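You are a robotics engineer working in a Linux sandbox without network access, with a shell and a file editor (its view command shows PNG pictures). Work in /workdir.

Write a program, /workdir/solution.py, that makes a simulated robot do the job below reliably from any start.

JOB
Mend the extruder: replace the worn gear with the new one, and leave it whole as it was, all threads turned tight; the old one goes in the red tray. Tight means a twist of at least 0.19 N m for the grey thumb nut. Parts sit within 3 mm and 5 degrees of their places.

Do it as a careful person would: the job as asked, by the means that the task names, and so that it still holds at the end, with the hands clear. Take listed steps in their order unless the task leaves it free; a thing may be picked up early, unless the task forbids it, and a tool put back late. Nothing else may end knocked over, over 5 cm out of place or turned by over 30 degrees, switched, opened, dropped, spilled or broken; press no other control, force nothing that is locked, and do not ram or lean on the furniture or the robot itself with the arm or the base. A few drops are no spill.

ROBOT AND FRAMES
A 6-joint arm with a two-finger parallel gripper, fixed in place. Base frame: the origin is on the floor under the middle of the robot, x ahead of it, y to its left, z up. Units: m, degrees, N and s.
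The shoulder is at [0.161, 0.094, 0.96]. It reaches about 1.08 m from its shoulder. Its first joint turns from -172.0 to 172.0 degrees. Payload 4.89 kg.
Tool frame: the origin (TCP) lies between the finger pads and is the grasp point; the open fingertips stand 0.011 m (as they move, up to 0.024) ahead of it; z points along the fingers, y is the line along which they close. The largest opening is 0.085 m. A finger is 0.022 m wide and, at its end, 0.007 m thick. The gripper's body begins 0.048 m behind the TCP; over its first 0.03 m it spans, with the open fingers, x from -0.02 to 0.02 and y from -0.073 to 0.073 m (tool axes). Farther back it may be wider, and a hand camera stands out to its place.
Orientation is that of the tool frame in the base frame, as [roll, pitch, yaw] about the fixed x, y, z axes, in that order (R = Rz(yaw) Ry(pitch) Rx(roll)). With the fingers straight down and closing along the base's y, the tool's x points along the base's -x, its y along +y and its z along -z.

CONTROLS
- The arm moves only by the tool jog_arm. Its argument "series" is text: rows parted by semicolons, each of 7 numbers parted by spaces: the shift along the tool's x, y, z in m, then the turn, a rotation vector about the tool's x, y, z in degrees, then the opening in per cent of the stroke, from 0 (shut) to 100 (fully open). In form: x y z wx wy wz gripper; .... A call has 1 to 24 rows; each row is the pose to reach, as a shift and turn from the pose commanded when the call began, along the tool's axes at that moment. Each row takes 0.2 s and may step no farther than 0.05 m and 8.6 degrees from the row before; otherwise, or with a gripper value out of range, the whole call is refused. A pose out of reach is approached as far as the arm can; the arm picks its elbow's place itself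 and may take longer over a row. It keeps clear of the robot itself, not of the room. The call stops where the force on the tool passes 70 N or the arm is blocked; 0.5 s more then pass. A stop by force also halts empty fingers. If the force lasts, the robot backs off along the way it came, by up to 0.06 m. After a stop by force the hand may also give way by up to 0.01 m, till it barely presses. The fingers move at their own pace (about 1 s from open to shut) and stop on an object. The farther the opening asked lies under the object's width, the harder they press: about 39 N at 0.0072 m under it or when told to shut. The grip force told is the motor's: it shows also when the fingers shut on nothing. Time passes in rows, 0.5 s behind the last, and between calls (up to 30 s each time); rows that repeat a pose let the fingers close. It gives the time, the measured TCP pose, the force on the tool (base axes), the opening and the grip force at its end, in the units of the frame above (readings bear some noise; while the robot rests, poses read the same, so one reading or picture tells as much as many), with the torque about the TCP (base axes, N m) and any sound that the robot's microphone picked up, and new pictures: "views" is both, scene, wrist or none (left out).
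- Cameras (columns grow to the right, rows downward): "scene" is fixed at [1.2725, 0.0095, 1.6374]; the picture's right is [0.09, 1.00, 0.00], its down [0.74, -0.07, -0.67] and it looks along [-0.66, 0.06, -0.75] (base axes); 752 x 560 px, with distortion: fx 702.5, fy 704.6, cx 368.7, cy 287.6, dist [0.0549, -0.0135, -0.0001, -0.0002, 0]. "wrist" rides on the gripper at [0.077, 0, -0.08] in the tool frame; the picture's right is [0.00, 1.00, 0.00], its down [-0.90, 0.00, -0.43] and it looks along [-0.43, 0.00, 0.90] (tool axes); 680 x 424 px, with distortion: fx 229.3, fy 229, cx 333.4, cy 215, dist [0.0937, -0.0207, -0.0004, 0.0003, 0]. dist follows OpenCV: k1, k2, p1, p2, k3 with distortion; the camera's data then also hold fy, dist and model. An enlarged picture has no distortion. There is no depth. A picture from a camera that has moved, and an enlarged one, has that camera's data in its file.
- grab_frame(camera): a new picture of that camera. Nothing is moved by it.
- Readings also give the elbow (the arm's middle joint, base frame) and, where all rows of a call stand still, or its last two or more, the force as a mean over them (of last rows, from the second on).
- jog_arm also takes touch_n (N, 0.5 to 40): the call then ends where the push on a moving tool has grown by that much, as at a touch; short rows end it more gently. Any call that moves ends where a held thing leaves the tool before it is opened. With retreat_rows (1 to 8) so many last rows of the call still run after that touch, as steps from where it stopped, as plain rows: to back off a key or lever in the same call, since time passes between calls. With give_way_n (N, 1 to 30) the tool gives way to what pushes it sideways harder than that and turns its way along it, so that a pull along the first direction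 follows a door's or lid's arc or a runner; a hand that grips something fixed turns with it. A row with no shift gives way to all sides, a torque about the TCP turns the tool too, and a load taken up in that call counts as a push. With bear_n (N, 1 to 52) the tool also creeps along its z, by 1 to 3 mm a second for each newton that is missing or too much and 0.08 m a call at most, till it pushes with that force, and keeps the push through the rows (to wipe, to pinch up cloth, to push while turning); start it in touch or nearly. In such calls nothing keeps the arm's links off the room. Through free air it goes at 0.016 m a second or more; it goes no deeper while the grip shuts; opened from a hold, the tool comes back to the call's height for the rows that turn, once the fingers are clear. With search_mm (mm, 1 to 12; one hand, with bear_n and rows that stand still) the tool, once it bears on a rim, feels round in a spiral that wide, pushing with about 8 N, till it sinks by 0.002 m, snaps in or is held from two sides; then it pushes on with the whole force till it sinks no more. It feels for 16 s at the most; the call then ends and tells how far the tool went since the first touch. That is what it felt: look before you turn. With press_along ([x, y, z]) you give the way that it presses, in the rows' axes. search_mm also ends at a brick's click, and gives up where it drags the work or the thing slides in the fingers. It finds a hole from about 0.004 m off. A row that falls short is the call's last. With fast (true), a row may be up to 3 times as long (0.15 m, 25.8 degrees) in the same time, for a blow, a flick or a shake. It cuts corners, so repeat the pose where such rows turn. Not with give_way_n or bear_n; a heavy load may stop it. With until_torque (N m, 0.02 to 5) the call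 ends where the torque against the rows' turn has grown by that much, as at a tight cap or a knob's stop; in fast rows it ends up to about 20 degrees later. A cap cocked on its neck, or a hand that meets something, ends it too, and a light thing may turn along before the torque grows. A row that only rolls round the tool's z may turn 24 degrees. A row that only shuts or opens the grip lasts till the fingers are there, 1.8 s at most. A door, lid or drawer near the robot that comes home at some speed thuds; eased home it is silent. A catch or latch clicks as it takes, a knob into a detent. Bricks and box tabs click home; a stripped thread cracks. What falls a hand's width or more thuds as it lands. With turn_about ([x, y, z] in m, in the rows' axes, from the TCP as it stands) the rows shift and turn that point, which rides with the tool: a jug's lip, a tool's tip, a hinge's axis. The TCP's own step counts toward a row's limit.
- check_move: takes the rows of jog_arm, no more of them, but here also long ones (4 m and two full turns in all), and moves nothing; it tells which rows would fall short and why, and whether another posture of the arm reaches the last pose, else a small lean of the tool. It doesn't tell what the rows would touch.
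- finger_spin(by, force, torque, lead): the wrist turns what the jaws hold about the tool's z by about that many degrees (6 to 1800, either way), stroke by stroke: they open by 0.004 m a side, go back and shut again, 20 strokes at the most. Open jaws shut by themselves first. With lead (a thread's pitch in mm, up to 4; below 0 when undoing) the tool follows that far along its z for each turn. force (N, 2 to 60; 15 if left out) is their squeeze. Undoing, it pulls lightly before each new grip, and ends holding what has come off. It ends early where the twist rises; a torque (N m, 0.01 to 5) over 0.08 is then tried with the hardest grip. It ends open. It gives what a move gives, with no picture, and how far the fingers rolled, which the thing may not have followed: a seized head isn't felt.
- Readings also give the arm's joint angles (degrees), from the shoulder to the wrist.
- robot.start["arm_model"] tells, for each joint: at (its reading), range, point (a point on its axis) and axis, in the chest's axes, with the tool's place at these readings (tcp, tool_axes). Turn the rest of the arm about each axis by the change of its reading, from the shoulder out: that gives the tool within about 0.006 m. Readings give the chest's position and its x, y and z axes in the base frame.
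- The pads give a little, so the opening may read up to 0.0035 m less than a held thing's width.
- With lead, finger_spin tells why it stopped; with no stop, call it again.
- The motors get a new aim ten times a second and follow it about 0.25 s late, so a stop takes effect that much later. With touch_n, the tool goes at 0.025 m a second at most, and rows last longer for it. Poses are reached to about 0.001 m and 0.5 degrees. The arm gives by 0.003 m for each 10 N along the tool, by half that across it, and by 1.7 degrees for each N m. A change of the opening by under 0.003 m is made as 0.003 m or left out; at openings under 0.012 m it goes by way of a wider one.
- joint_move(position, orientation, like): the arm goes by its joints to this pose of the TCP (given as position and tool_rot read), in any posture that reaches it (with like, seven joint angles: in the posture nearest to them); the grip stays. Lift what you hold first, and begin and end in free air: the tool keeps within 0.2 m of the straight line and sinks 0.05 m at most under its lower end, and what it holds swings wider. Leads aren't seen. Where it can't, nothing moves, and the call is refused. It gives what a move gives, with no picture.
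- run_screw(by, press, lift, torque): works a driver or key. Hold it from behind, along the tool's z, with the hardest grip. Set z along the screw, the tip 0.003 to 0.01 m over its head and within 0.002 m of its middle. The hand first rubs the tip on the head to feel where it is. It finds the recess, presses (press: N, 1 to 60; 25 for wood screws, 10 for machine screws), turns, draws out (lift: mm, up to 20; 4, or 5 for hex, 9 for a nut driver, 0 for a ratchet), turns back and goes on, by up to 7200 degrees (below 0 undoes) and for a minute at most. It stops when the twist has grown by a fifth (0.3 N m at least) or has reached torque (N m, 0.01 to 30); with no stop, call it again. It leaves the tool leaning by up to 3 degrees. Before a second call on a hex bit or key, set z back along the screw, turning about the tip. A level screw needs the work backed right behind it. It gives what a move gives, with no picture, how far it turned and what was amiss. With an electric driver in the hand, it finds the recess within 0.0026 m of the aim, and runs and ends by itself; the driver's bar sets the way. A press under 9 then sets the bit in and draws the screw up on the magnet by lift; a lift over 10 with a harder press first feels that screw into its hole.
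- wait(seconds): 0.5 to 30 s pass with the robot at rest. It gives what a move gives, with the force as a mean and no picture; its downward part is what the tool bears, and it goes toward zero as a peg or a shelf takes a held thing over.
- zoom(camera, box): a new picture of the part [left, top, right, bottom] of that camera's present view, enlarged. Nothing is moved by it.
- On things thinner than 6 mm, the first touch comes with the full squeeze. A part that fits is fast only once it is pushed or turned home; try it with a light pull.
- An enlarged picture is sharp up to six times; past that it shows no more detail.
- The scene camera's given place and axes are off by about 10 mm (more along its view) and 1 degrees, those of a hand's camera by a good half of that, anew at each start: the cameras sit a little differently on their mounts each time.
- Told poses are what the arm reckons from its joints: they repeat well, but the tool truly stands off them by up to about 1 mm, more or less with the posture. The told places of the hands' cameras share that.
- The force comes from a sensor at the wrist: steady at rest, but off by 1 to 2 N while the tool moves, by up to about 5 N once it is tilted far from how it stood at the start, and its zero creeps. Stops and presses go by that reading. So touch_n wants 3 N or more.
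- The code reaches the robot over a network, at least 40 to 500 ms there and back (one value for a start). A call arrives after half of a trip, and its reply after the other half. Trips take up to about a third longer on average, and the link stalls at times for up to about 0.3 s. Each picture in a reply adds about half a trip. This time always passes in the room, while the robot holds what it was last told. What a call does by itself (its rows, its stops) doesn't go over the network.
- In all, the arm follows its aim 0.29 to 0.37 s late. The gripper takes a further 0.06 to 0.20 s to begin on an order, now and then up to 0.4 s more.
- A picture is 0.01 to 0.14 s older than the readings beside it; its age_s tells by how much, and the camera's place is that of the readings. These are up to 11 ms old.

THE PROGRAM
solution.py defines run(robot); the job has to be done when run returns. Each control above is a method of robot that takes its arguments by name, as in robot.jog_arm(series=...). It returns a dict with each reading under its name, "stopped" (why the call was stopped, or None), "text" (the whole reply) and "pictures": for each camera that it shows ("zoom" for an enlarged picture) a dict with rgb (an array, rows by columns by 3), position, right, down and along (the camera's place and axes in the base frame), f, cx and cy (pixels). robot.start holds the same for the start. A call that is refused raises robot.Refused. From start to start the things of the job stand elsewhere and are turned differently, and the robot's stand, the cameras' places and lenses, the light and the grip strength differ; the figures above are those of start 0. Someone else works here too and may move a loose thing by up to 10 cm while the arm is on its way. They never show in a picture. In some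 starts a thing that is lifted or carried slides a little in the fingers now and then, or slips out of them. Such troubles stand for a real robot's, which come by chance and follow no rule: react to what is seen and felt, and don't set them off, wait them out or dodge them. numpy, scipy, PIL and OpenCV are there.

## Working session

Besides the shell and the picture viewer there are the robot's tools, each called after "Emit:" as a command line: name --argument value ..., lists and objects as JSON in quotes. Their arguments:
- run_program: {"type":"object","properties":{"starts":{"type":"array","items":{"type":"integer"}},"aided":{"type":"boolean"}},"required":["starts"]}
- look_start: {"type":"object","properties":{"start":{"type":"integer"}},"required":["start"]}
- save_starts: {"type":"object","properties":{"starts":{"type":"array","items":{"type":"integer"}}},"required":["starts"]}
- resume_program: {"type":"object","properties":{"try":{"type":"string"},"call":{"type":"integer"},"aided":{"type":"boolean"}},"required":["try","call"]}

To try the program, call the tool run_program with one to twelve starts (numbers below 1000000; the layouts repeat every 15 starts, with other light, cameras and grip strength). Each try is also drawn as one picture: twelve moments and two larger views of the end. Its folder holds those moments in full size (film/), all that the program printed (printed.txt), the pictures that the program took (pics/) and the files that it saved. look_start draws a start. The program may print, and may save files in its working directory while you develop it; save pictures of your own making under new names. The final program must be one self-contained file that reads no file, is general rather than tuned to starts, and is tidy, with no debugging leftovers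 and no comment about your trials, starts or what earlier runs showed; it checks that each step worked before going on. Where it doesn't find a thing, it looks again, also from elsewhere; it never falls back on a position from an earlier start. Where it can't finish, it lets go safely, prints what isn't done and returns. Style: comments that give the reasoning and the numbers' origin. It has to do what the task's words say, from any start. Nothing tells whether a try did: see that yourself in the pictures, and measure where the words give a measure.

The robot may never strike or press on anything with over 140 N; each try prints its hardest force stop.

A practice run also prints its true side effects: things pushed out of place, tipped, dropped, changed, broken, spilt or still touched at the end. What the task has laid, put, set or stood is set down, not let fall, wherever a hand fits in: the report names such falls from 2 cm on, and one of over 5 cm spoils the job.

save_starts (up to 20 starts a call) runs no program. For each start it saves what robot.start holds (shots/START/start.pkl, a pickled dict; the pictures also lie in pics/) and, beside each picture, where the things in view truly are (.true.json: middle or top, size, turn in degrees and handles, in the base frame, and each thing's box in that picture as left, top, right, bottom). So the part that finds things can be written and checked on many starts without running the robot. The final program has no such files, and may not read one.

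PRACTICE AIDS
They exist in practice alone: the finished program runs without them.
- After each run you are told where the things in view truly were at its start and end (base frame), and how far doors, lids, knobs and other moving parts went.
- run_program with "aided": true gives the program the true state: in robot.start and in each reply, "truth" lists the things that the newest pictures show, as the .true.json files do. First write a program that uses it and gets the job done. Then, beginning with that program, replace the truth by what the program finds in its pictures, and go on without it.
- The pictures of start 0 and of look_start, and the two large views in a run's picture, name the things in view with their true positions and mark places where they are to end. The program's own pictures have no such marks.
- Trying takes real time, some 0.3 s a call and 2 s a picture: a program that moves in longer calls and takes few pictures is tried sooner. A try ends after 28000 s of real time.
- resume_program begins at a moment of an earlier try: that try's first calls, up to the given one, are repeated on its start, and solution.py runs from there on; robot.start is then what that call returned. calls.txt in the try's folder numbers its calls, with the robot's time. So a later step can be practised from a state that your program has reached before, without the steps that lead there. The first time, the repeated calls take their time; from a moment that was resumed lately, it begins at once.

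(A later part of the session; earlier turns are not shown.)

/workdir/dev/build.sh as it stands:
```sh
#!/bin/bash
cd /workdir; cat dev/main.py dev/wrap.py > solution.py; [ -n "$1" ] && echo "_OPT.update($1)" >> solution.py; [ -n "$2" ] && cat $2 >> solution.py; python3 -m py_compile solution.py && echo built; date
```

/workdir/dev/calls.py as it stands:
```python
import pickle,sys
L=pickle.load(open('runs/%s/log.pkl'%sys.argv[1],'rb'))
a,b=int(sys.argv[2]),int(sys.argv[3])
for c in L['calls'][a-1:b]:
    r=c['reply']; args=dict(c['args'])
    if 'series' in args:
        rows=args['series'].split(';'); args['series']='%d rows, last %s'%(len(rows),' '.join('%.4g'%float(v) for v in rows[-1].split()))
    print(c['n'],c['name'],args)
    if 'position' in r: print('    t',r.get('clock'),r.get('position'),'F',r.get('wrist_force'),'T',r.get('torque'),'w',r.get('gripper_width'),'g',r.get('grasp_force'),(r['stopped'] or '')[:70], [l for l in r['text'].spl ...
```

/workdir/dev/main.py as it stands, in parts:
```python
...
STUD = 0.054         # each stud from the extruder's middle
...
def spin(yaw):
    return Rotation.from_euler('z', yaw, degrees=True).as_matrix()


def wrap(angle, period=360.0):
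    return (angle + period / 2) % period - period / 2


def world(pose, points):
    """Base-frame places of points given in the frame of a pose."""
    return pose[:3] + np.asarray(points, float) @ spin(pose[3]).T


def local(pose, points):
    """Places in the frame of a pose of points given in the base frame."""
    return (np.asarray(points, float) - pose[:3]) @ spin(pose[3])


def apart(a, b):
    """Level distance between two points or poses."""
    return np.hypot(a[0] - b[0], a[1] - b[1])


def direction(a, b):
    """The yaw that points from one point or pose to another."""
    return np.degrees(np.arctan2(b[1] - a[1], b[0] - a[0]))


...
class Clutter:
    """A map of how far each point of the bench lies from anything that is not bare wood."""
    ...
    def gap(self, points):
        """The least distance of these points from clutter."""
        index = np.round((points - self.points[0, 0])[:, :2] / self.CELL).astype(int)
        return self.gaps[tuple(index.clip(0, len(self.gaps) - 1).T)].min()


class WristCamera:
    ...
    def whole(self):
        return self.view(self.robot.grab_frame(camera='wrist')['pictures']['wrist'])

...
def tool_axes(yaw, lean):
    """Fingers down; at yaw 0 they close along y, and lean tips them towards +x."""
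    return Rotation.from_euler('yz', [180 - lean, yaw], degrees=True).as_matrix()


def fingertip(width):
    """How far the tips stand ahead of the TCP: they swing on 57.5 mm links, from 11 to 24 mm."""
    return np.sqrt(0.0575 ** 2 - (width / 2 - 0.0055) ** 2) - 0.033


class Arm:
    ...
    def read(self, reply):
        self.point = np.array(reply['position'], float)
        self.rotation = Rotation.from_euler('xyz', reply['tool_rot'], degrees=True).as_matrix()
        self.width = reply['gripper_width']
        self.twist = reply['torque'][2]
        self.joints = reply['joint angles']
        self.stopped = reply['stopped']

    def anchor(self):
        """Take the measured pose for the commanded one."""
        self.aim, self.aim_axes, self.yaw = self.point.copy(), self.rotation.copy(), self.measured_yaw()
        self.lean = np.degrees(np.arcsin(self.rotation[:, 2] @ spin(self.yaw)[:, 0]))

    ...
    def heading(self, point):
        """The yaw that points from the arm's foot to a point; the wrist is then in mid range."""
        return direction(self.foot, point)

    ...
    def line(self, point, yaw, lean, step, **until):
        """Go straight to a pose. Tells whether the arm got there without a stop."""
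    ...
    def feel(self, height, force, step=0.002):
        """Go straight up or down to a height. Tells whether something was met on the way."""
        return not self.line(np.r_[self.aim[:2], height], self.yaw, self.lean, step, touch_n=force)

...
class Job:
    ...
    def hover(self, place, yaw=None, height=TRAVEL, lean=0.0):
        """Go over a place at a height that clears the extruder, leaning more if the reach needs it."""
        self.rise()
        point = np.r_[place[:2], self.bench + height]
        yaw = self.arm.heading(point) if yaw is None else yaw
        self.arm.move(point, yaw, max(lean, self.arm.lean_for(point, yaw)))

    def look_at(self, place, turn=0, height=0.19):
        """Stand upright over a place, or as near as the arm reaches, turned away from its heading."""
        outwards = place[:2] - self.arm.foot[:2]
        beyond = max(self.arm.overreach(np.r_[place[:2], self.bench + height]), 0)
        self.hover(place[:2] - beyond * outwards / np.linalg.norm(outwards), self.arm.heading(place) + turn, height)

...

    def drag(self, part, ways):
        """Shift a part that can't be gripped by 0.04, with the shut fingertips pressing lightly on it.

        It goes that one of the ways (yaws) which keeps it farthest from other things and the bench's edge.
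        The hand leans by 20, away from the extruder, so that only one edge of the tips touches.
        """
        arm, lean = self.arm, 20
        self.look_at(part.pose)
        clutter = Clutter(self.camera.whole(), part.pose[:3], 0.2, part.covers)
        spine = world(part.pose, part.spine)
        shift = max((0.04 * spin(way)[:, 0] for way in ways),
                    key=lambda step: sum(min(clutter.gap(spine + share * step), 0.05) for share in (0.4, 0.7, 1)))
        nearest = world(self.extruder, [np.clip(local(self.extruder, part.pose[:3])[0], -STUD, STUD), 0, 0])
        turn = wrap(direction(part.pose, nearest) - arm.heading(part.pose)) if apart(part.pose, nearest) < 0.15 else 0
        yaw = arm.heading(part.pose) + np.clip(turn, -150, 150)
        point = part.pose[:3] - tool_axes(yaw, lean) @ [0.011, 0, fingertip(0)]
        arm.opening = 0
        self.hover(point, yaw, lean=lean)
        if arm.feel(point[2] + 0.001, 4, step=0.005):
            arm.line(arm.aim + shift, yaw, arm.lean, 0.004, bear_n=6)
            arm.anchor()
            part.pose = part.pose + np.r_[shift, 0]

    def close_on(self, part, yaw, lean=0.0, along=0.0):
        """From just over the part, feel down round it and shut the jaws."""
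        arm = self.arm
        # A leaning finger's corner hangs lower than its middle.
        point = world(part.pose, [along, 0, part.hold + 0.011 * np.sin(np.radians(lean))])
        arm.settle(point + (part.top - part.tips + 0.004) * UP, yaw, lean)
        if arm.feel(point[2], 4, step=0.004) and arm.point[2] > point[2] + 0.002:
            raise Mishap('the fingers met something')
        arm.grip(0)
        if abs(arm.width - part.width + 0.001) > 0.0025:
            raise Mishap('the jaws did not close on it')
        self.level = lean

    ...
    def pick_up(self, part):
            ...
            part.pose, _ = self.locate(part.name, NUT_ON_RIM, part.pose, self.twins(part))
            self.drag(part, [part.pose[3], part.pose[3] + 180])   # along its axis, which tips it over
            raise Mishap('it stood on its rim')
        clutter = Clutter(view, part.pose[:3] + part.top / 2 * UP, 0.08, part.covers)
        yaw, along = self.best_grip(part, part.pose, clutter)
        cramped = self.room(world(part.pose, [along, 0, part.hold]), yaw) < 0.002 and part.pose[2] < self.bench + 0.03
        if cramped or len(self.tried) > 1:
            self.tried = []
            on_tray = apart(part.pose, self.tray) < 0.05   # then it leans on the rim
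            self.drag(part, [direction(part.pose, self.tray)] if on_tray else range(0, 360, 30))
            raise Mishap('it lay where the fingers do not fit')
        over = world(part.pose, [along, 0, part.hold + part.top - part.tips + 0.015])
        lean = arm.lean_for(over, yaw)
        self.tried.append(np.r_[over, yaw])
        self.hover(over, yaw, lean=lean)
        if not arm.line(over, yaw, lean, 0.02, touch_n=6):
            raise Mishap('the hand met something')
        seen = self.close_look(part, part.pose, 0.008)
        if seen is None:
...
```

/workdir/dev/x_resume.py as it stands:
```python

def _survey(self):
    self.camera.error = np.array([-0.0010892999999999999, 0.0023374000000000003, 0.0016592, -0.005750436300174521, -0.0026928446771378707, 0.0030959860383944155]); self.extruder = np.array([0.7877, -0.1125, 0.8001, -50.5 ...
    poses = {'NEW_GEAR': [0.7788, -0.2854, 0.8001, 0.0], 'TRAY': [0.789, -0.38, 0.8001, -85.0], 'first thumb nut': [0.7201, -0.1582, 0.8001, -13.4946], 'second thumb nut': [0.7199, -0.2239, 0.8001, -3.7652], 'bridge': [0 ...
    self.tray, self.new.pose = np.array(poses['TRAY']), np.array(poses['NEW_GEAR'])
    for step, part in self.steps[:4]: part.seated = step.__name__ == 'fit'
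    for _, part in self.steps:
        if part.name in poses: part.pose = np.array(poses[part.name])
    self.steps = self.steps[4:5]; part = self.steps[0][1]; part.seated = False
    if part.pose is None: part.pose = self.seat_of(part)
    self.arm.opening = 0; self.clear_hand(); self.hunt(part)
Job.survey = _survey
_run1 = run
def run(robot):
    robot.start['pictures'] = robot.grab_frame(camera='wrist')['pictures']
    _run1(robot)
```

```bash
cd /workdir; python3 - <<'EOF'
s=open('dev/main.py').read()
a=s.index('    def drag(self'); b=s.index('    def close_on(')
s=s[:a]+'''    def outwards(self, pose):
        """The yaw that points from the line between the extruder's studs to a pose."""
        along = np.clip(local(self.extruder, pose[:3])[0], -STUD, STUD)
        return direction(world(self.extruder, [along, 0, 0]), pose)

    def way_out(self, part):
        """The yaws along which a part that lies awkwardly may be dragged."""
        if part.pose[2] > self.bench + 0.03:   # on the deck; any other way would take the extruder along
            return [self.outwards(part.pose)]
        if apart(part.pose, self.tray) < 0.05:   # leaning on the tray's rim
            return [direction(part.pose, self.tray)]
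        return range(0, 360, 30)

    def drag(self, part, ways):
        """Shift a part by 0.04, with the shut fingertips pressing lightly on it.

        Of the yaws in ways it takes the one that keeps farthest from other things and the bench's
        edge. The hand leans by 20, away from a near extruder, so only one edge of the tips touches.
        """
        arm, lean = self.arm, 20
        self.look_at(part.pose)
        clutter = Clutter(self.camera.whole(), part.pose[:3], 0.2, part.covers)
        spine = world(part.pose, part.spine)
        shift = max((0.04 * spin(way)[:, 0] for way in ways),
                    key=lambda step: sum(min(clutter.gap(spine + share * step), 0.05) for share in (0.4, 0.7, 1)))
        yaw = arm.heading(part.pose)
        if apart(part.pose, self.extruder) < 0.18:
            yaw += np.clip(wrap(self.outwards(part.pose) + 180 - yaw), -150, 150)
        point = part.pose[:3] - tool_axes(yaw, lean) @ [0.011, 0, fingertip(0)]
        arm.opening = 0
        self.hover(point, yaw, lean=lean)
        if arm.feel(point[2] + 0.001, 4, step=0.005):
            arm.line(arm.aim + shift, yaw, arm.lean, 0.004, bear_n=6)
            arm.anchor()
            part.pose = part.pose + np.r_[shift, 0]

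'''+s[b:]
s=s.replace('''            on_tray = apart(part.pose, self.tray) < 0.05   # then it leans on the rim
            self.drag(part, [direction(part.pose, self.tray)] if on_tray else range(0, 360, 30))
''','''            self.drag(part, self.way_out(part))
''')
open('dev/main.py','w').write(s)
EOF
python3 dev/mkresume.py 017_start155 307 1; dev/build.sh "" dev/x_resume.py
```

```text
6 ball bearing [0.8201, -0.0499, 0.8009, -89.9837] [0.7196, -0.24, 0.8009, -0.0]
built
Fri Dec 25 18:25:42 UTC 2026
```

Emit:
resume_program --try "017_start155" --call 307

```text
start 155: the program ran to its end; ended at 776 s after 134 calls; force stops 0; side effects: fd gear worn was dropped, not set down; picture: runs/030_start155/film.png
truly, at the start (base frame, m): new gear middle [0.841, -0.196, 0.811], turned -35.0 degrees; blue bridge middle [0.82, -0.05, 0.891], turned -90.0 degrees; grey thumb nut middle [0.82, 0.004, 0.902], turned -90.0 degrees; grey thumb nut middle [0.82, -0.104, 0.902], turned -90.0 degrees; worn gear middle [0.82, -0.058, 0.869], turned -90.0 degrees; tray top [0.79, -0.345, 0.804], turned -90.0 degrees
truly, at the end (base frame, m): new gear middle [0.82, -0.058, 0.869], turned -76.0 degrees; ball bearing middle [0.802, -0.091, 0.865], turned -108.0 degrees; blue bridge middle [0.701, 0.018, 0.804], turned -90.0 degrees; grey thumb nut middle [0.72, -0.174, 0.807], turned -146.0 degrees; grey thumb nut middle [0.719, -0.108, 0.807], turned 50.0 degrees; worn gear middle [0.782, -0.347, 0.815], turned -89.0 degrees; tray top [0.79, -0.345, 0.804], turned -90.0 degrees; extruder middle [0.82, -0.05, 0.851], turned -90.0 degrees; red tray middle [0.79, -0.345, 0.81], turned -90.0 degrees; grey printed cover middle [0.975, 0.01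, 0.815], turned -90.0 degrees; sanding block middle [0.99, -0.15, 0.815], turned -75.0 degrees
truly, parts that move: brass insert of the orange mount slides from 0 (shut) to 10 (open) mm: 0 at the start, 0 to 0 on the way, 0 at the end
#12 ball bearing: the hand met something
#24 ball bearing: it is not where it was
#38 ball bearing: it lay where the fingers do not fit
#49 ball bearing: the hand met something
#61 ball bearing: it is not where it was
#77 ball bearing: it lay where the fingers do not fit
#90 ball bearing: the hand met something
#102 ball bearing: it is not where it was
#116 ball bearing: it lay where the fingers do not fit
#129 ball bearing: the hand met something
#129 Stopped: the ball bearing keeps going wrong.
#133 Not done: fit the ball bearing.
#133 END t=776 calls=133
```

```bash
cd /workdir; grep -n '> drag\|< feel' runs/030_start155/trace.txt runs/028_start155/trace.txt | cut -c1-200; python3 dev/calls.py 030_start155 34 39
```

```text
runs/030_start155/trace.txt:112:    > drag ball bearing (-179.9837)  [#33 t=602]
runs/030_start155/trace.txt:115:     < feel 0.8904 4 -> True p=[0.8032 -0.0914 0.9059] tw=0.06 w=0.0000 j6=-18 stopped in row 14: the force on the tool changed b
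runs/030_start155/trace.txt:227:    > drag ball bearing (-179.9837)  [#72 t=670]
runs/030_start155/trace.txt:230:     < feel 0.8904 4 -> True p=[0.8029 -0.0922 0.9073] tw=0.05 w=0.0000 j6=-18 stopped in row 14: the force on the tool changed b
runs/030_start155/trace.txt:342:    > drag ball bearing (-179.9837)  [#111 t=738]
runs/030_start155/trace.txt:345:     < feel 0.8909 4 -> True p=[0.8021 -0.0917 0.9059] tw=0.09 w=0.0000 j6=-19 stopped in row 13: the force on the tool changed b
runs/028_start155/trace.txt:108:    > drag ball bearing range(0, 360, 30)  [#33 t=602]
runs/028_start155/trace.txt:109:     < feel 0.8904 4 -> True p=[0.8031 -0.0916 0.9064] tw=0.05 w=0.0000 j6=-19 stopped in row 14: the force on the tool changed b
runs/028_start155/trace.txt:212:    > drag ball bearing range(0, 360, 30)  [#70 t=670]
runs/028_start155/trace.txt:213:     < feel 0.8829 4 -> True p=[0.8029 -0.1264 0.8894] tw=0.02 w=0.0000 j6=-77 stopped in row 16: the force on the tool changed b
runs/028_start155/trace.txt:254:     < feel 0.8261 4 -> False p=[0.7491 -0.1495 0.8256] tw=0.01 w=0.0329 j6=-56 
runs/028_start155/trace.txt:273:   < feel 0.9016 5 -> True p=[0.8226 -0.1080 0.9057] tw=0.01 w=0.0216 j6=-18 stopped in row 11: the force on the tool changed b
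34 jog_arm {'series': '1 rows, last -6e-05 0.001005 0 -0 0 -0.07712 40'}
    t 603.6 [0.8012, -0.0921, 0.9911] F [0.4, -0.1, -0.6] T [0.03, 0.06, 0.01] w 0.034 g 0.0  []
35 grab_frame {'camera': 'wrist'}
36 jog_arm {'series': '4 rows, last -0.002032 0.000253 0.03 -1.24 -19.97 -7.032 0'}
    t 605.8 [0.8028, -0.0917, 0.9606] F [-2.0, -0.5, 0.4] T [0.1, -0.24, 0.06] w 0.0 g 36.9  []
37 jog_arm {'series': '15 rows, last 0.0241 -0 0.06621 0 0 0 0', 'touch_n': 4}
    t 609.3 [0.8032, -0.0914, 0.9059] F [-1.7, -0.8, 0.0] T [0.16, -0.19, 0.06] w 0.0 g 37.2 stopped in row 14: the force on the tool changed by as much as was ask []
38 jog_arm {'series': '10 rows, last 0.03759 0 -0.01368 0 0 0 0', 'bear_n': 6}
    t 612.1 [0.7693, -0.0922, 0.8886] F [-1.3, -0.8, 0.5] T [0.13, -0.14, 0.06] w 0.0 g 36.5  []
39 jog_arm {'series': '2 rows, last 0 0 0 0 0 0 0'}
    t 613.4 [0.7693, -0.0921, 0.8886] F [-1.3, -0.6, 0.5] T [0.11, -0.13, 0.05] w 0.0 g 36.7  []
```

```bash
cd /workdir; cp dev/main.py dev/main_v4b.py; dev/build.sh "pdrop=0.3" dev/x_drop.py; cat dev/summ.py
```

```text
built
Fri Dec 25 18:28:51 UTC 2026
import sys,re,glob,pickle
import numpy as np
for d in sorted(glob.glob('runs/%s_*'%sys.argv[1]),key=lambda x:int(x.split('start')[-1])):
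    T=open(d+'/trace.txt').read().split('\n')
    tw=[];last=None;fits=[];sc=[];cur=None;n=0;intight=False
    for l in T:
        if '> tighten' in l: intight=True; seq=[]
        elif intight and '> let_go' in l: intight=False; tw.append('%s(%d)'%(' '.join(seq[-3:]),len(seq)))
        if intight and '< roll' in l and re.search(r'roll -\d\.',l): seq.append(re.search(r'tw=(\S+)',l).group(1))
        if '> fit ' in l: cur=l.split('> fit ')[1].split('  ')[0]; fits.append([cur.replace('thumb ','').replace('ball ','')[:8],0,0])
        if '> transfer' in l: cur=None
        if cur and '< settle' in l: fits[-1][1]+=1
        if cur and '< feel' in l: fits[-1][2]+=1
        m=re.search(r'< search (\w+) .* (0.0080|0.0300) -> .*,([\d.]+)\)',l)
        if m and last and '> let_go' in last: sc.append(m.group(1)[:4]+' '+m.group(3)[:4])
        last=l
    print(d[5:],'tw',tw,'| fits',' '.join('%s:%d/%d'%tuple(f) for f in fits),'|',' '.join(sc))
    for l in T:
        if l.startswith('**') and 'END' not in l: print('     ',l[:150])
```

Emit:
run_program --starts '[160,161,162,163,164,165,166,167,168,169]' --aided true

```text
start 160: the program ran to its end; ended at 895 s after 519 calls; force stops 0; side effects: none; picture: runs/031_start160/film.png
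truly, at the start (base frame, m): new gear middle [0.903, -0.194, 0.811], turned -96.0 degrees; blue bridge middle [0.82, 0.05, 0.891], turned -90.0 degrees; grey thumb nut middle [0.82, 0.104, 0.902], turned -90.0 degrees; grey thumb nut middle [0.82, -0.004, 0.902], turned -90.0 degrees; worn gear middle [0.82, 0.042, 0.869], turned -90.0 degrees; tray top [0.758, -0.119, 0.804], turned 151.0 degrees; extruder middle [0.82, 0.05, 0.851], turned -90.0 degrees; red tray middle [0.758, -0.119, 0.81], turned 151.0 degrees; grey printed cover middle [0.975, 0.11, 0.815], turned -90.0 degrees
truly, at the end (base frame, m): new gear middle [0.821, 0.042, 0.869], turned -77.0 degrees; blue bridge middle [0.82, 0.05, 0.892], turned -91.0 degrees; grey thumb nut middle [0.821, 0.104, 0.903], turned -137.0 degrees; grey thumb nut middle [0.713, 0.049, 0.807], turned -34.0 degrees; worn gear middle [0.757, -0.119, 0.815], turned -85.0 degrees; tray top [0.758, -0.119, 0.804], turned 152.0 degrees; extruder middle [0.821, 0.05, 0.851], turned -90.0 degrees; red tray middle [0.758, -0.119, 0.81], turned 152.0 degrees; grey printed cover middle [0.975, 0.11, 0.815], turned -90.0 degrees; extruder leaflet middle [0.782, 0.359, 0.8], turned -89.0 degrees; sanding block middle [0.99, -0.05, 0.815], turned -75.0 degrees; green misprint middle [1.03, 0.195, 0.817], turned -90.0 degrees; purple misprint middle [1.01, 0.25, 0.818], turned -90.0 degrees
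truly, parts that move: brass insert of the orange mount slides from 0 (shut) to 10 (open) mm: 0 at the start, 0 to 0 on the way, 0 at the end; kitchen scale tare button slides from 0 (shut) to 2 (open) mm: -0 at the start, -0 to -0 on the way, -0 at the end
#86 DROP park first thumb nut f=0.36 [ 0.784 -0.005]
#87   fell first thumb nut wrist [([0.82, 0.104, 0.902], 0, -90.0), ([0.731, -0.005, 0.807], 180, -37.0)]
#87 first thumb nut: it slipped out of the fingers
#278 DROP fit bridge f=0.98 [0.816 0.052]
#279   fell bridge wrist [([0.747, 0.053, 0.804], 0, 100.0)]
#279 bridge: it slipped out of the fingers
#293 bridge: it lay where the fingers do not fit
#309 bridge: it lay where the fingers do not fit
#358 DROP fit second thumb nut f=0.46 [0.766 0.044]
#359   fell second thumb nut wrist [([0.747, 0.053, 0.807], 180, 172.0), ([0.713, 0.049, 0.807], 180, -34.0)]
#359 second thumb nut: it slipped out of the fingers
#373 second thumb nut: it lay where the fingers do not fit
#389 second thumb nut: it lay where the fingers do not fit
#423 second thumb nut: the thread did not catch
#515 Stopped: the second thumb nut does not get tight.
#519 Not done: fit the second thumb nut, fit the first thumb nut.
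#519 END t=894 calls=519

start 161: the program ran to its end; ended at 1684 s after 891 calls; force stops 0; side effects: none; picture: runs/031_start161/film.png
truly, at the start (base frame, m): new gear middle [0.701, -0.126, 0.811], turned 30.0 degrees; ball bearing middle [0.77, 0.042, 0.884], turned -90.0 degrees; blue bridge middle [0.77, 0.05, 0.891], turned -90.0 degrees; grey thumb nut middle [0.77, 0.104, 0.902], turned -90.0 degrees; grey thumb nut middle [0.77, -0.004, 0.902], turned -90.0 degrees; worn gear middle [0.77, 0.042, 0.869], turned -90.0 degrees; tray top [0.74, -0.245, 0.804], turned -90.0 degrees; extruder leaflet middle [0.732, 0.365, 0.8], turned -90.0 degrees
truly, at the end (base frame, m): new gear middle [0.77, 0.042, 0.869], turned 43.0 degrees; blue bridge middle [0.77, 0.051, 0.892], turned -90.0 degrees; grey thumb nut middle [0.629, 0.358, 0.813], turned 99.0 degrees; grey thumb nut middle [0.67, -0.008, 0.807], turned 59.0 degrees; worn gear middle [0.745, -0.25, 0.815], turned -95.0 degrees; tray top [0.74, -0.245, 0.804], turned -90.0 degrees; grey printed cover middle [0.925, 0.11, 0.815], turned -90.0 degrees; purple misprint middle [0.96, 0.25, 0.818], turned -90.0 degrees; extruder middle [0.77, 0.05, 0.851], turned -90.0 degrees; green misprint middle [0.98, 0.195, 0.817], turned -90.0 degrees; extruder leaflet middle [0.732, 0.365, 0.8], turned -90.0 degrees; scrap mill crank middle [1.08, 0.412, 0.935], turned to 0.0 degrees (shut 0.0, open 360.0); hex key middle [1.02, 0.09, 0.802], turned -85.0 degrees; brass insert of the blue mount middle [1.11, 0.17, 0.824], slid to 0.0 (shut 0.0, open 0.01); sanding block middle [0.94, -0.05, 0.815], turned -75.0 degrees; brass insert of the orange mount middle [1.09, 0.08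, 0.824], slid to 0.0 (shut 0.0, open 0.01)
truly, parts that move: brass insert of the orange mount slides from 0 (shut) to 10 (open) mm: 0 at the start, 0 to 0 on the way, 0 at the end; kitchen scale tare button slides from 0 (shut) to 2 (open) mm: -0 at the start, -0 to -0 on the way, -0 at the end; brass insert of the blue mount slides from 0 (shut) to 10 (open) mm: 0 at the start, 0 to 0 on the way, 0 at the end; scrap mill crank turns from 0 (shut) to 360 (open) degrees: 0 at the start, 0 to 0 on the way, 0 at the end; scrap mill drawer slides from 0 (shut) to 85 (open) mm: 0 at the start, 0 to 0 on the way, 0 at the end
#140 DROP park second thumb nut f=1.00 [0.67  0.052]
#141   fell second thumb nut wrist [([0.683, 0.055, 0.807], 0, -135.0), ([0.67, -0.008, 0.807], 0, 59.0)]
#141 second thumb nut: it slipped out of the fingers
#265 DROP fit ball bearing f=1.00 [0.771 0.042]
#266   fell ball bearing wrist [([0.77, 0.042, 0.884], 0, -94.0)]
#266 ball bearing: it slipped out of the fingers
#342 DROP fit second thumb nut f=0.69 [0.733 0.05 ]
#343   fell second thumb nut wrist [([0.629, 0.358, 0.813], 92, 99.0), ([0.67, -0.008, 0.807], 0, 59.0)]
#343 second thumb nut: it slipped out of the fingers
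#478 second thumb nut: it stood on its rim
#532 second thumb nut: the place is out of reach
#582 second thumb nut: the place is out of reach
#659 second thumb nut: the place is out of reach
#707 second thumb nut: the place is out of reach
#752 second thumb nut: the place is out of reach
#796 second thumb nut: the place is out of reach
#840 second thumb nut: the place is out of reach
#888 second thumb nut: the place is out of reach
#888 Stopped: the second thumb nut keeps going wrong.
#891 Not done: fit the second thumb nut, fit the first thumb nut.
#891 END t=1684 calls=891

start 162: the program ran to its end; ended at 758 s after 416 calls; force stops 0; side effects: fd gear worn was dropped, not set down; picture: runs/031_start162/film.png
truly, at the start (base frame, m): new gear middle [0.85, -0.146, 0.811], turned -144.0 degrees; ball bearing middle [0.82, -0.008, 0.884], turned -90.0 degrees; blue bridge middle [0.82, 0.0, 0.891], turned -90.0 degrees; grey thumb nut middle [0.82, 0.054, 0.902], turned -90.0 degrees; grey thumb nut middle [0.82, -0.054, 0.902], turned -90.0 degrees; worn gear middle [0.82, -0.008, 0.869], turned -90.0 degrees; tray top [0.79, -0.295, 0.804], turned -90.0 degrees; red tray middle [0.79, -0.295, 0.81], turned -90.0 degrees; extruder middle [0.82, 0.0, 0.851], turned -90.0 degrees
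truly, at the end (base frame, m): new gear middle [0.851, -0.146, 0.811], turned -144.0 degrees; ball bearing middle [0.72, -0.185, 0.803], turned -91.0 degrees; blue bridge middle [0.715, 0.098, 0.804], turned 90.0 degrees; grey thumb nut middle [0.721, -0.059, 0.807], turned 58.0 degrees; grey thumb nut middle [0.717, -0.118, 0.807], turned -135.0 degrees; worn gear middle [0.785, -0.145, 0.811], turned -94.0 degrees; tray top [0.79, -0.295, 0.804], turned -90.0 degrees; extruder middle [0.82, 0.0, 0.851], turned -90.0 degrees; red tray middle [0.79, -0.295, 0.81], turned -90.0 degrees; sanding block middle [0.99, -0.1, 0.815], turned -75.0 degrees; grey printed cover middle [0.975, 0.06, 0.815], turned -90.0 degrees
truly, parts that move: brass insert of the orange mount slides from 0 (shut) to 10 (open) mm: 0 at the start, 0 to 0 on the way, 0 at the end; kitchen scale tare button slides from 0 (shut) to 2 (open) mm: -0 at the start, -0 to -0 on the way, -0 at the end; brass insert of the blue mount slides from 0 (shut) to 10 (open) mm: 0 at the start, 0 to 0 on the way, 0 at the end
#86 DROP park first thumb nut f=0.92 [ 0.728 -0.058]
#87   fell first thumb nut wrist [([0.82, 0.054, 0.902], 0, -90.0), ([0.728, -0.058, 0.807], 0, -145.0)]
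#87 first thumb nut: it slipped out of the fingers
#179 bridge: it slipped out of the fingers
#201 bridge: it slipped out of the fingers
#256 DROP discard worn gear f=0.23 [ 0.813 -0.073]
#257   fell worn gear wrist [([0.759, -0.146, 0.811], 180, -105.0)]
#257 worn gear: it slipped out of the fingers
#273 worn gear: the jaws did not close on it
#289 worn gear: the fingers met something
#305 worn gear: it lay where the fingers do not fit
#326 worn gear: the jaws did not close on it
#346 worn gear: the fingers met something
#362 worn gear: it lay where the fingers do not fit
#379 worn gear: the fingers met something
#396 worn gear: the jaws did not close on it
#412 worn gear: it lay where the fingers do not fit
#412 Stopped: the worn gear keeps going wrong.
#416 Not done: discard the worn gear, fit the new gear, fit the ball bearing, fit the bridge, fit the second thumb nut, fit the first thumb nut.
#416 END t=757 calls=416

start 163: the program ran to its end; ended at 622 s after 383 calls; force stops 0; side effects: fd gear worn was dropped, not set down; picture: runs/031_start163/film.png
truly, at the start (base frame, m): new gear middle [0.88, -0.157, 0.811], turned -90.0 degrees; blue bridge middle [0.92, 0.0, 0.891], turned -90.0 degrees; grey thumb nut middle [0.92, 0.054, 0.902], turned -90.0 degrees; grey thumb nut middle [0.92, -0.054, 0.902], turned -90.0 degrees; worn gear middle [0.92, -0.008, 0.869], turned -90.0 degrees; tray top [0.957, -0.265, 0.804], turned -3.0 degrees
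truly, at the end (base frame, m): new gear middle [0.858, -0.177, 0.811], turned -90.0 degrees; ball bearing middle [0.809, -0.178, 0.803], turned -88.0 degrees; blue bridge middle [0.778, 0.032, 0.804], turned -90.0 degrees; grey thumb nut middle [0.82, -0.052, 0.807], turned 57.0 degrees; grey thumb nut middle [0.821, -0.112, 0.807], turned -154.0 degrees; worn gear middle [0.943, -0.141, 0.811], turned 144.0 degrees; tray top [0.957, -0.265, 0.804], turned -3.0 degrees; extruder middle [0.92, 0.0, 0.851], turned -90.0 degrees; red tray middle [0.957, -0.265, 0.81], turned -3.0 degrees; sanding block middle [1.09, -0.1, 0.815], turned -75.0 degrees; grey printed cover middle [1.075, 0.06, 0.815], turned -90.0 degrees; kitchen scale tare button middle [1.114, -0.335, 0.819], slid to -0.0 (shut 0.0, open 0.002)
truly, parts that move: brass insert of the orange mount slides from 0 (shut) to 10 (open) mm: 0 at the start, 0 to 0 on the way, 0 at the end; kitchen scale tare button slides from 0 (shut) to 2 (open) mm: -0 at the start, -0 to -0 on the way, -0 at the end
#86 DROP park first thumb nut f=0.53 [ 0.868 -0.056]
#87   fell first thumb nut wrist [([0.92, 0.054, 0.902], 0, -90.0), ([0.843, -0.055, 0.807], 0, -149.0)]
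#87 first thumb nut: it slipped out of the fingers
#177 DROP park bridge f=0.00 [ 0.92 -0.  ]
#178   fell bridge wrist [([0.92, 0.0, 0.892], 0, -90.0)]
#178 bridge: it slipped out of the fingers
#229 DROP discard worn gear f=0.30 [ 0.93  -0.085]
#230   fell worn gear wrist [([0.942, -0.14, 0.811], 180, 143.0)]
#230 worn gear: it slipped out of the fingers
#245 worn gear: the fingers met something
#261 worn gear: the place is out of reach
#276 worn gear: the fingers met something
#292 worn gear: the place is out of reach
#309 worn gear: the fingers met something
#325 worn gear: the place is out of reach
#344 worn gear: the fingers met something
#360 worn gear: the place is out of reach
#379 worn gear: the fingers met something
#379 Stopped: the worn gear keeps going wrong.
#383 Not done: discard the worn gear, fit the new gear, fit the ball bearing, fit the bridge, fit the second thumb nut, fit the first thumb nut.
#383 END t=622 calls=383

start 164: the program ran to its end; ended at 735 s after 423 calls; force stops 0; side effects: fd bridge on the floor; picture: runs/031_start164/film.png
truly, at the start (base frame, m): new gear middle [0.866, -0.075, 0.811], turned 104.0 degrees; blue bridge middle [0.82, 0.1, 0.891], turned -90.0 degrees; grey thumb nut middle [0.82, 0.154, 0.902], turned -90.0 degrees; grey thumb nut middle [0.82, 0.046, 0.902], turned -90.0 degrees; worn gear middle [0.82, 0.092, 0.869], turned -90.0 degrees; tray top [0.79, -0.195, 0.804], turned -90.0 degrees
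truly, at the end (base frame, m): new gear middle [0.82, 0.092, 0.869], turned 112.0 degrees; ball bearing middle [0.82, 0.092, 0.884], turned -90.0 degrees; blue bridge middle [0.375, 0.286, 0.004], turned -104.0 degrees; grey thumb nut middle [0.72, 0.053, 0.807], turned 69.0 degrees; grey thumb nut middle [0.721, -0.005, 0.807], turned -60.0 degrees; worn gear middle [0.788, -0.195, 0.815], turned -97.0 degrees; tray top [0.79, -0.195, 0.804], turned -90.0 degrees; extruder leaflet middle [0.797, 0.406, 0.8], turned -93.0 degrees; extruder middle [0.82, 0.1, 0.851], turned -90.0 degrees; purple misprint middle [1.01, 0.3, 0.818], turned -90.0 degrees; grey printed cover middle [0.975, 0.16, 0.815], turned -90.0 degrees; green misprint middle [1.03, 0.245, 0.817], turned -90.0 degrees
truly, parts that move: brass insert of the orange mount slides from 0 (shut) to 10 (open) mm: 0 at the start, 0 to 0 on the way, 0 at the end; brass insert of the blue mount slides from 0 (shut) to 10 (open) mm: 0 at the start, 0 to 0 on the way, 0 at the end; kitchen scale tare button slides from 0 (shut) to 2 (open) mm: -0 at the start, -0 to -0 on the way, -0 at the end; scrap mill crank turns from 0 (shut) to 360 (open) degrees: 0 at the start, 0 to 0 on the way, 0 at the end; scrap mill drawer slides from 0 (shut) to 85 (open) mm: 0 at the start, 0 to 0 on the way, 0 at the end
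#86 DROP park first thumb nut f=0.02 [0.818 0.046]
#87   fell first thumb nut wrist [([0.82, 0.154, 0.902], 0, -90.0), ([0.751, 0.057, 0.807], 180, -69.0)]
#87 first thumb nut: it slipped out of the fingers
#104 first thumb nut: it lay where the fingers do not fit
#203 DROP park bridge f=0.77 [0.73  0.148]
#204   fell bridge wrist [([0.726, 0.148, 0.804], 0, -91.0)]
#204 bridge: it slipped out of the fingers
#220 bridge: it lay where the fingers do not fit
#287 DROP discard worn gear f=0.69 [ 0.803 -0.11 ]
#288   fell worn gear wrist [([0.802, -0.108, 0.811], 0, -91.0)]
#288 worn gear: it slipped out of the fingers
#420 Stopped: the bridge is nowhere to be seen.
#423 Not done: fit the bridge, fit the second thumb nut, fit the first thumb nut.
#423 END t=735 calls=423

start 165: the program ran to its end; ended at 857 s after 486 calls; force stops 0; side effects: fd gear worn was dropped, not set down; picture: runs/031_start165/film.png
truly, at the start (base frame, m): new gear middle [0.785, -0.1, 0.811], turned -34.0 degrees; blue bridge middle [0.82, 0.05, 0.891], turned -90.0 degrees; grey thumb nut middle [0.82, 0.104, 0.902], turned -90.0 degrees; grey thumb nut middle [0.82, -0.004, 0.902], turned -90.0 degrees; worn gear middle [0.82, 0.042, 0.869], turned -90.0 degrees; tray top [0.79, -0.245, 0.804], turned -90.0 degrees; extruder middle [0.82, 0.05, 0.851], turned -90.0 degrees
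truly, at the end (base frame, m): new gear middle [0.821, 0.042, 0.869], turned 15.0 degrees; ball bearing middle [0.821, 0.042, 0.884], turned -90.0 degrees; blue bridge middle [0.821, 0.051, 0.891], turned -90.0 degrees; grey thumb nut middle [0.821, 0.104, 0.902], turned 47.0 degrees; grey thumb nut middle [0.821, -0.004, 0.902], turned 61.0 degrees; worn gear middle [0.781, -0.239, 0.815], turned -87.0 degrees; tray top [0.79, -0.245, 0.804], turned -90.0 degrees; extruder middle [0.821, 0.05, 0.851], turned -90.0 degrees; red tray middle [0.79, -0.245, 0.81], turned -90.0 degrees; grey printed cover middle [0.975, 0.11, 0.815], turned -90.0 degrees; sanding block middle [0.99, -0.05, 0.815], turned -75.0 degrees
truly, parts that move: brass insert of the orange mount slides from 0 (shut) to 10 (open) mm: 0 at the start, 0 to 0 on the way, 0 at the end; brass insert of the blue mount slides from 0 (shut) to 10 (open) mm: 0 at the start, 0 to 0 on the way, 0 at the end; kitchen scale tare button slides from 0 (shut) to 2 (open) mm: -0 at the start, -0 to -0 on the way, -0 at the end
#164 DROP park bridge f=0.79 [0.693 0.085]
#165   fell bridge wrist [([0.697, 0.084, 0.81], 30, -92.0)]
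#165 bridge: it slipped out of the fingers
#178 bridge: it is not where it was
#192 bridge: it is not where it was
#209 bridge: it lay where the fingers do not fit
#264 DROP discard worn gear f=1.00 [ 0.789 -0.245]
#265   fell worn gear wrist [([0.789, -0.245, 0.815], 0, -90.0)]
#265 worn gear: it slipped out of the fingers
#486 The new gear is in, both nuts are tight and the worn gear lies in the tray.
#486 END t=857 calls=486

start 166: the program ran to its end; ended at 878 s after 507 calls; force stops 0; side effects: none; picture: runs/031_start166/film.png
truly, at the start (base frame, m): new gear middle [0.994, -0.258, 0.811], turned 173.0 degrees; blue bridge middle [0.92, -0.05, 0.891], turned -90.0 degrees; grey thumb nut middle [0.92, 0.004, 0.902], turned -90.0 degrees; grey thumb nut middle [0.92, -0.104, 0.902], turned -90.0 degrees; worn gear middle [0.92, -0.058, 0.869], turned -90.0 degrees; tray top [0.89, -0.345, 0.804], turned -90.0 degrees
truly, at the end (base frame, m): new gear middle [0.92, -0.058, 0.869], turned -130.0 degrees; blue bridge middle [0.92, -0.05, 0.891], turned -90.0 degrees; grey thumb nut middle [0.92, 0.004, 0.902], turned 60.0 degrees; grey thumb nut middle [0.92, -0.104, 0.902], turned 43.0 degrees; worn gear middle [0.894, -0.35, 0.815], turned -92.0 degrees; tray top [0.89, -0.345, 0.804], turned -90.0 degrees; extruder middle [0.92, -0.05, 0.851], turned -90.0 degrees; red tray middle [0.89, -0.345, 0.81], turned -90.0 degrees; grey printed cover middle [1.075, 0.01, 0.815], turned -90.0 degrees; sanding block middle [1.09, -0.15, 0.815], turned -75.0 degrees
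truly, parts that move: brass insert of the orange mount slides from 0 (shut) to 10 (open) mm: 0 at the start, 0 to 0 on the way, 0 at the end; brass insert of the blue mount slides from 0 (shut) to 10 (open) mm: 0 at the start, 0 to 0 on the way, 0 at the end; kitchen scale tare button slides from 0 (shut) to 2 (open) mm: -0 at the start, -0 to -0 on the way, -0 at the end
#148 bridge: it slipped out of the fingers
#200 DROP discard worn gear f=0.65 [ 0.899 -0.245]
#201   fell worn gear wrist [([0.898, -0.244, 0.811], 0, -90.0)]
#201 worn gear: it slipped out of the fingers
#325 ball bearing: it does not go over its pin
#359 bridge: it is not where it was
#507 The new gear is in, both nuts are tight and the worn gear lies in the tray.
#507 END t=877 calls=507

start 167: the program ran to its end; ended at 943 s after 569 calls; force stops 0; side effects: none; picture: runs/031_start167/film.png
truly, at the start (base frame, m): new gear middle [0.766, -0.126, 0.811], turned -56.0 degrees; blue bridge middle [0.77, 0.05, 0.891], turned -90.0 degrees; grey thumb nut middle [0.77, 0.104, 0.902], turned -90.0 degrees; grey thumb nut middle [0.77, -0.004, 0.902], turned -90.0 degrees; worn gear middle [0.77, 0.042, 0.869], turned -90.0 degrees; tray top [0.74, -0.245, 0.804], turned -90.0 degrees
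truly, at the end (base frame, m): new gear middle [0.771, 0.041, 0.869], turned -36.0 degrees; ball bearing middle [0.771, 0.041, 0.884], turned -74.0 degrees; blue bridge middle [0.771, 0.05, 0.891], turned -89.0 degrees; grey thumb nut middle [0.77, 0.103, 0.902], turned -31.0 degrees; grey thumb nut middle [0.772, -0.005, 0.902], turned 41.0 degrees; worn gear middle [0.734, -0.242, 0.815], turned -94.0 degrees; tray top [0.74, -0.245, 0.804], turned -90.0 degrees; extruder middle [0.771, 0.049, 0.851], turned -89.0 degrees; red tray middle [0.74, -0.245, 0.81], turned -90.0 degrees; grey printed cover middle [0.925, 0.11, 0.815], turned -90.0 degrees; sanding block middle [0.94, -0.05, 0.815], turned -75.0 degrees; extruder leaflet middle [0.742, 0.31, 0.8], turned -93.0 degrees
truly, parts that move: brass insert of the orange mount slides from 0 (shut) to 10 (open) mm: 0 at the start, 0 to 0 on the way, 0 at the end; brass insert of the blue mount slides from 0 (shut) to 10 (open) mm: 0 at the start, 0 to 0 on the way, 0 at the end; kitchen scale tare button slides from 0 (shut) to 2 (open) mm: -0 at the start, -0 to -0 on the way, -0 at the end
#259 bridge: it is not where it was
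#277 bridge: the fingers met something
#292 bridge: it lay where the fingers do not fit
#341 DROP fit second thumb nut f=0.00 [0.672 0.052]
#342   fell second thumb nut wrist [([0.673, 0.035, 0.807], 180, -54.0), ([0.671, -0.008, 0.807], 0, 59.0)]
#342 second thumb nut: it slipped out of the fingers
#359 second thumb nut: the fingers met something
#434 second thumb nut: it lay upside down
#569 The new gear is in, both nuts are tight and the worn gear lies in the tray.
#569 END t=943 calls=569

start 168: the program ran to its end; ended at 922 s after 572 calls; force stops 0; side effects: none; picture: runs/031_start168/film.png
truly, at the start (base frame, m): new gear middle [0.78, -0.289, 0.811], turned 104.0 degrees; blue bridge middle [0.82, -0.1, 0.891], turned -90.0 degrees; grey thumb nut middle [0.82, -0.046, 0.902], turned -90.0 degrees; grey thumb nut middle [0.82, -0.154, 0.902], turned -90.0 degrees; worn gear middle [0.82, -0.108, 0.869], turned -90.0 degrees; tray top [0.79, -0.395, 0.804], turned -90.0 degrees
truly, at the end (base frame, m): new gear middle [0.78, -0.289, 0.811], turned 104.0 degrees; blue bridge middle [0.82, -0.1, 0.892], turned -90.0 degrees; grey thumb nut middle [0.764, -0.081, 0.813], turned 94.0 degrees; grey thumb nut middle [0.721, -0.158, 0.807], turned 50.0 degrees; worn gear middle [0.82, -0.108, 0.869], turned -90.0 degrees; tray top [0.79, -0.395, 0.804], turned -90.0 degrees; extruder middle [0.82, -0.1, 0.851], turned -90.0 degrees; grey printed cover middle [0.975, -0.04, 0.815], turned -90.0 degrees; sanding block middle [0.99, -0.2, 0.815], turned -75.0 degrees; hex key middle [1.07, -0.06, 0.802], turned -85.0 degrees; green misprint middle [1.03, 0.045, 0.817], turned -90.0 degrees; purple misprint middle [1.01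, 0.1, 0.818], turned -90.0 degrees; brass insert of the orange mount middle [1.14, -0.07, 0.823], slid to 0.0 (shut 0.0, open 0.01); orange printed mount middle [1.14, -0.07, 0.81], turned -90.0 degrees; extruder leaflet middle [0.797, 0.181, 0.8], turned -92.0 degrees; steel parts dish middle [1.169, -0.181, 0.821], turned -87.0 degrees
truly, parts that move: kitchen scale tare button slides from 0 (shut) to 2 (open) mm: -0 at the start, -0 to -0 on the way, -0 at the end; scrap mill crank turns from 0 (shut) to 360 (open) degrees: 0 at the start, 0 to 0 on the way, 0 at the end; brass insert of the orange mount slides from 0 (shut) to 10 (open) mm: 0 at the start, 0 to 0 on the way, 0 at the end; scrap mill drawer slides from 0 (shut) to 85 (open) mm: 0 at the start, 0 to 0 on the way, 0 at the end; brass insert of the blue mount slides from 0 (shut) to 10 (open) mm: 0 at the start, 0 to 0 on the way, 0 at the end
#84 DROP park first thumb nut f=0.00 [ 0.82  -0.154]
#85   fell first thumb nut wrist [([0.82, -0.046, 0.902], 0, -90.0), ([0.82, -0.154, 0.908], 0, -153.0)]
#85 first thumb nut: it slipped out of the fingers
#165 DROP park second thumb nut f=0.05 [ 0.815 -0.048]
#166   fell second thumb nut wrist [([0.764, -0.081, 0.813], 90, 94.0), ([0.721, -0.158, 0.807], 0, 50.0)]
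#166 second thumb nut: it slipped out of the fingers
#219 second thumb nut: the place is out of reach
#261 second thumb nut: it stood on its rim
#304 second thumb nut: it stood on its rim
#347 second thumb nut: it stood on its rim
#391 second thumb nut: the place is out of reach
#436 second thumb nut: the place is out of reach
#478 second thumb nut: it stood on its rim
#521 second thumb nut: it stood on its rim
#568 second thumb nut: it stood on its rim
#568 Stopped: the second thumb nut keeps going wrong.
#572 Not done: park the second thumb nut, park the bridge, park the ball bearing, discard the worn gear, fit the new gear, fit the ball bearing, fit the bridge, fit the second thumb nut, fit the first thumb nut.
#572 END t=922 calls=572

start 169: the program ran to its end; ended at 889 s after 499 calls; force stops 0; side effects: none; picture: runs/031_start169/film.png
truly, at the start (base frame, m): new gear middle [0.904, 0.149, 0.811], turned 43.0 degrees; ball bearing middle [0.87, -0.008, 0.884], turned -90.0 degrees; blue bridge middle [0.87, 0.0, 0.891], turned -90.0 degrees; grey thumb nut middle [0.87, 0.054, 0.902], turned -90.0 degrees; grey thumb nut middle [0.87, -0.054, 0.902], turned -90.0 degrees; worn gear middle [0.87, -0.008, 0.869], turned -90.0 degrees; tray top [0.803, -0.161, 0.804], turned -85.0 degrees; red tray middle [0.803, -0.161, 0.81], turned -85.0 degrees
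truly, at the end (base frame, m): new gear middle [0.871, -0.009, 0.869], turned 98.0 degrees; blue bridge middle [0.87, -0.001, 0.891], turned -90.0 degrees; grey thumb nut middle [0.87, 0.053, 0.902], turned 90.0 degrees; grey thumb nut middle [0.87, -0.055, 0.902], turned 42.0 degrees; worn gear middle [0.802, -0.162, 0.815], turned -87.0 degrees; tray top [0.803, -0.161, 0.804], turned -85.0 degrees; extruder middle [0.87, -0.001, 0.851], turned -90.0 degrees; red tray middle [0.803, -0.161, 0.81], turned -85.0 degrees; grey printed cover middle [1.025, 0.06, 0.815], turned -90.0 degrees; sanding block middle [1.04, -0.1, 0.815], turned -75.0 degrees
truly, parts that move: brass insert of the orange mount slides from 0 (shut) to 10 (open) mm: 0 at the start, 0 to 0 on the way, 0 at the end; kitchen scale tare button slides from 0 (shut) to 2 (open) mm: -0 at the start, -0 to -0 on the way, -0 at the end; scrap mill crank turns from 0 (shut) to 360 (open) degrees: 0 at the start, 0 to 0 on the way, 0 at the end; brass insert of the blue mount slides from 0 (shut) to 10 (open) mm: 0 at the start, 0 to 0 on the way, 0 at the end
#158 DROP park bridge f=1.00 [0.723 0.121]
#159   fell bridge wrist [([0.719, 0.119, 0.804], 0, -63.0)]
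#159 bridge: it slipped out of the fingers
#183 bridge: it met something too early
#191 bridge: it met something too early
#296 DROP fit bridge f=0.56 [0.806 0.058]
#297   fell bridge wrist [([0.792, 0.061, 0.804], 0, 85.0)]
#297 bridge: it slipped out of the fingers
#311 bridge: it lay where the fingers do not fit
#329 bridge: it slipped out of the fingers
#371 DROP fit second thumb nut f=0.00 [0.754 0.003]
#372   fell second thumb nut wrist [([0.758, -0.01, 0.807], 0, 79.0), ([0.77, -0.058, 0.807], 0, 55.0)]
#372 second thumb nut: it slipped out of the fingers
#499 The new gear is in, both nuts are tight and the worn gear lies in the tray.
#499 END t=889 calls=499
```

```bash
cd /workdir; show(){ echo "=== $1 around '$2'"; grep -v 'search\|< triang\|> triang' runs/031_start$1/trace.txt | grep -B$3 -A$4 -- "$2" | cut -c1-190; }; show 162 '\*\* bridge: it slipped' 6 3; show 166 '\*\* bridge: it slipped' 5 3;  show 166 'does not go over' 22 0; show 166 'not where it was' 6 8
```

```text
=== 162 around '\*\* bridge: it slipped'
     < feel 0.9122 4 -> False p=[0.8207 -0.0004 0.9123] tw=0.00 w=0.0407 j6=80 
   > binds 0.0240  [#176 t=341]
    < feel 0.9362 8 0.0030 -> False p=[0.8207 -0.0006 0.9358] tw=-0.01 w=0.0281 j6=80 
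   < binds  -> False
  > set_down [0.7022 0.0796 0.8004 -89.8516]  [#178 t=345]
   !! #179 heard: thud | stopped in row 4: the held thing left the tool; the commanded pose is now the measured one
** bridge: it slipped out of the fingers
 > clear_hand   [#179 t=347]
 > hunt bridge  [#181 t=350]
 < hunt  -> None pose=[0.6935 0.0870 0.8004 -90.0000] seated=False
--
     < settle [0.6941 0.0875 0.8362] 90.9048 0.0000 -> None miss=[0.1071 0.5258 0.0666]
     < feel 0.8252 4 -> False p=[0.6939 0.0880 0.8252] tw=0.00 w=0.0400 j6=-95 
    > close_look bridge [0.6941 0.0875 0.8004 -89.0952] 0.0040  [#199 t=382]
     < trace BRIDGE [0.6941 0.0875 0.8004 -89.0952] 0.0040 -> [0.6938 0.0873 0.8004 -89.0924] q=(66, 12.0, -0.06) pic#200
    < close_look  -> [0.6938 0.0873 0.8004 -89.0924]
   !! #201 stopped in row 4: the held thing left the tool; the commanded pose is now the measured one
** bridge: it slipped out of the fingers
 > clear_hand   [#201 t=384]
 > hunt bridge  [#204 t=388]
 < hunt  -> None pose=[0.6592 0.0880 0.8004 85.0000] seated=False
=== 166 around '\*\* bridge: it slipped'
    > close_on bridge -90.0880  [#144 t=287]
     < settle [0.9202 -0.0496 0.9231] -90.0880 0.0000 -> None miss=[-0.5290 -0.0726 0.4695]
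     < feel 0.9121 4 -> False p=[0.9197 -0.0500 0.9127] tw=0.01 w=0.0408 j6=78 
   > binds 0.0240  [#147 t=292]
   !! #148 stopped in row 9: the held thing left the tool; the commanded pose is now the measured one
** bridge: it slipped out of the fingers
 > clear_hand   [#148 t=294]
 > hunt bridge  [#151 t=298]
 < hunt  -> None pose=[0.9205 -0.0449 0.8818 -85.0000] seated=True
=== 166 around 'does not go over'
    > close_look ball bearing [0.9202 -0.0568 0.8971 -0.0000] 0.0040  [#307 t=510]
     < trace BEARING [0.9203 -0.0566 0.8971 0.0000] 0.0022 -> [0.9202 -0.0567 0.8971 0.0000] q=(48, 24.0, 0.05) pic#308
    < close_look  -> [0.9202 -0.0567 0.8971 0.0000]
   < has_slid  -> False
   < settle [0.9217 -0.0585 0.9223] -0.0847 0.0000 -> None miss=[-0.5920 -0.4918 -0.4999]
   < feel 0.9013 5 -> True p=[0.9210 -0.0590 0.9191] tw=0.00 w=0.0212 j6=-13 stopped in row 5: the force on the tool changed by
   > binds 0.0032  [#314 t=516]
    < feel 0.9223 8 0.0030 -> False p=[0.9213 -0.0588 0.9222] tw=-0.02 w=0.0212 j6=-13 
   < binds  -> False
   > has_slid   [#315 t=518]
    > close_look ball bearing [0.9214 -0.0588 0.8972 -0.0000] 0.0040  [#315 t=518]
     < trace BEARING [0.9215 -0.0587 0.8972 0.0000] 0.0022 -> [0.9214 -0.0588 0.8972 0.0000] q=(48, 24.0, 0.05) pic#316
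    < close_look  -> [0.9214 -0.0588 0.8972 0.0000]
   < has_slid  -> False
  < thread_on  -> False
  > free_spot ball bearing  [#316 t=518]
   < best_grip ball bearing [0.8213 -0.2338 0.8003 -90.0248] view -> (-2.0714,0)
  < free_spot  -> [0.8213 -0.2338 0.8003 -2.0714]
  > set_down [0.8213 -0.2338 0.8003 -2.0714]  [#319 t=520]
   < feel 0.8333 3 -> False p=[0.8209 -0.2340 0.8331] tw=-0.01 w=0.0212 j6=-24 
   < feel 0.8003 3 -> True p=[0.8209 -0.2339 0.8251] tw=-0.02 w=0.0212 j6=-24 stopped in row 6: the force on the tool changed by
   > let_go   [#323 t=527]
** ball bearing: it does not go over its pin
=== 166 around 'not where it was'
    > locate bridge BRIDGE [0.8145 0.0484 0.8003 -90.0675] ()  [#354 t=571]
     < trace BRIDGE [0.8150 0.0488 0.8003 -90.0000] 0.0095 -> [0.8143 0.0478 0.8003 -89.8194] q=(72, 12.0, -0.01) pic#356
    < locate  -> ([0.8143 0.0478 0.8003 -89.8194],view)
    < best_grip bridge [0.8143 0.0478 0.8003 -89.8194] view -> (90.1806,-0.0240)
    > close_look bridge [0.8143 0.0478 0.8003 -89.8194] 0.0080  [#358 t=582]
     < trace BRIDGE [0.8143 0.0478 0.8003 -89.8194] 0.0080 -> None q=(0, 0.0, 0.0) pic#359
** bridge: it is not where it was
 > clear_hand   [#359 t=582]
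 > hunt bridge  [#362 t=586]
 < hunt  -> None pose=[0.7819 0.1088 0.8003 -90.0000] seated=False
 > fit bridge  [#366 t=595]
  > take bridge  [#366 t=595]
   > pick_up bridge  [#366 t=595]
    > locate bridge BRIDGE [0.7819 0.1088 0.8003 -90.0000] ()  [#366 t=595]
     < trace BRIDGE [0.7823 0.1066 0.8003 -90.0000] 0.0095 -> [0.7818 0.1076 0.8003 -89.8782] q=(72, 12.0, -0.01) pic#368
```

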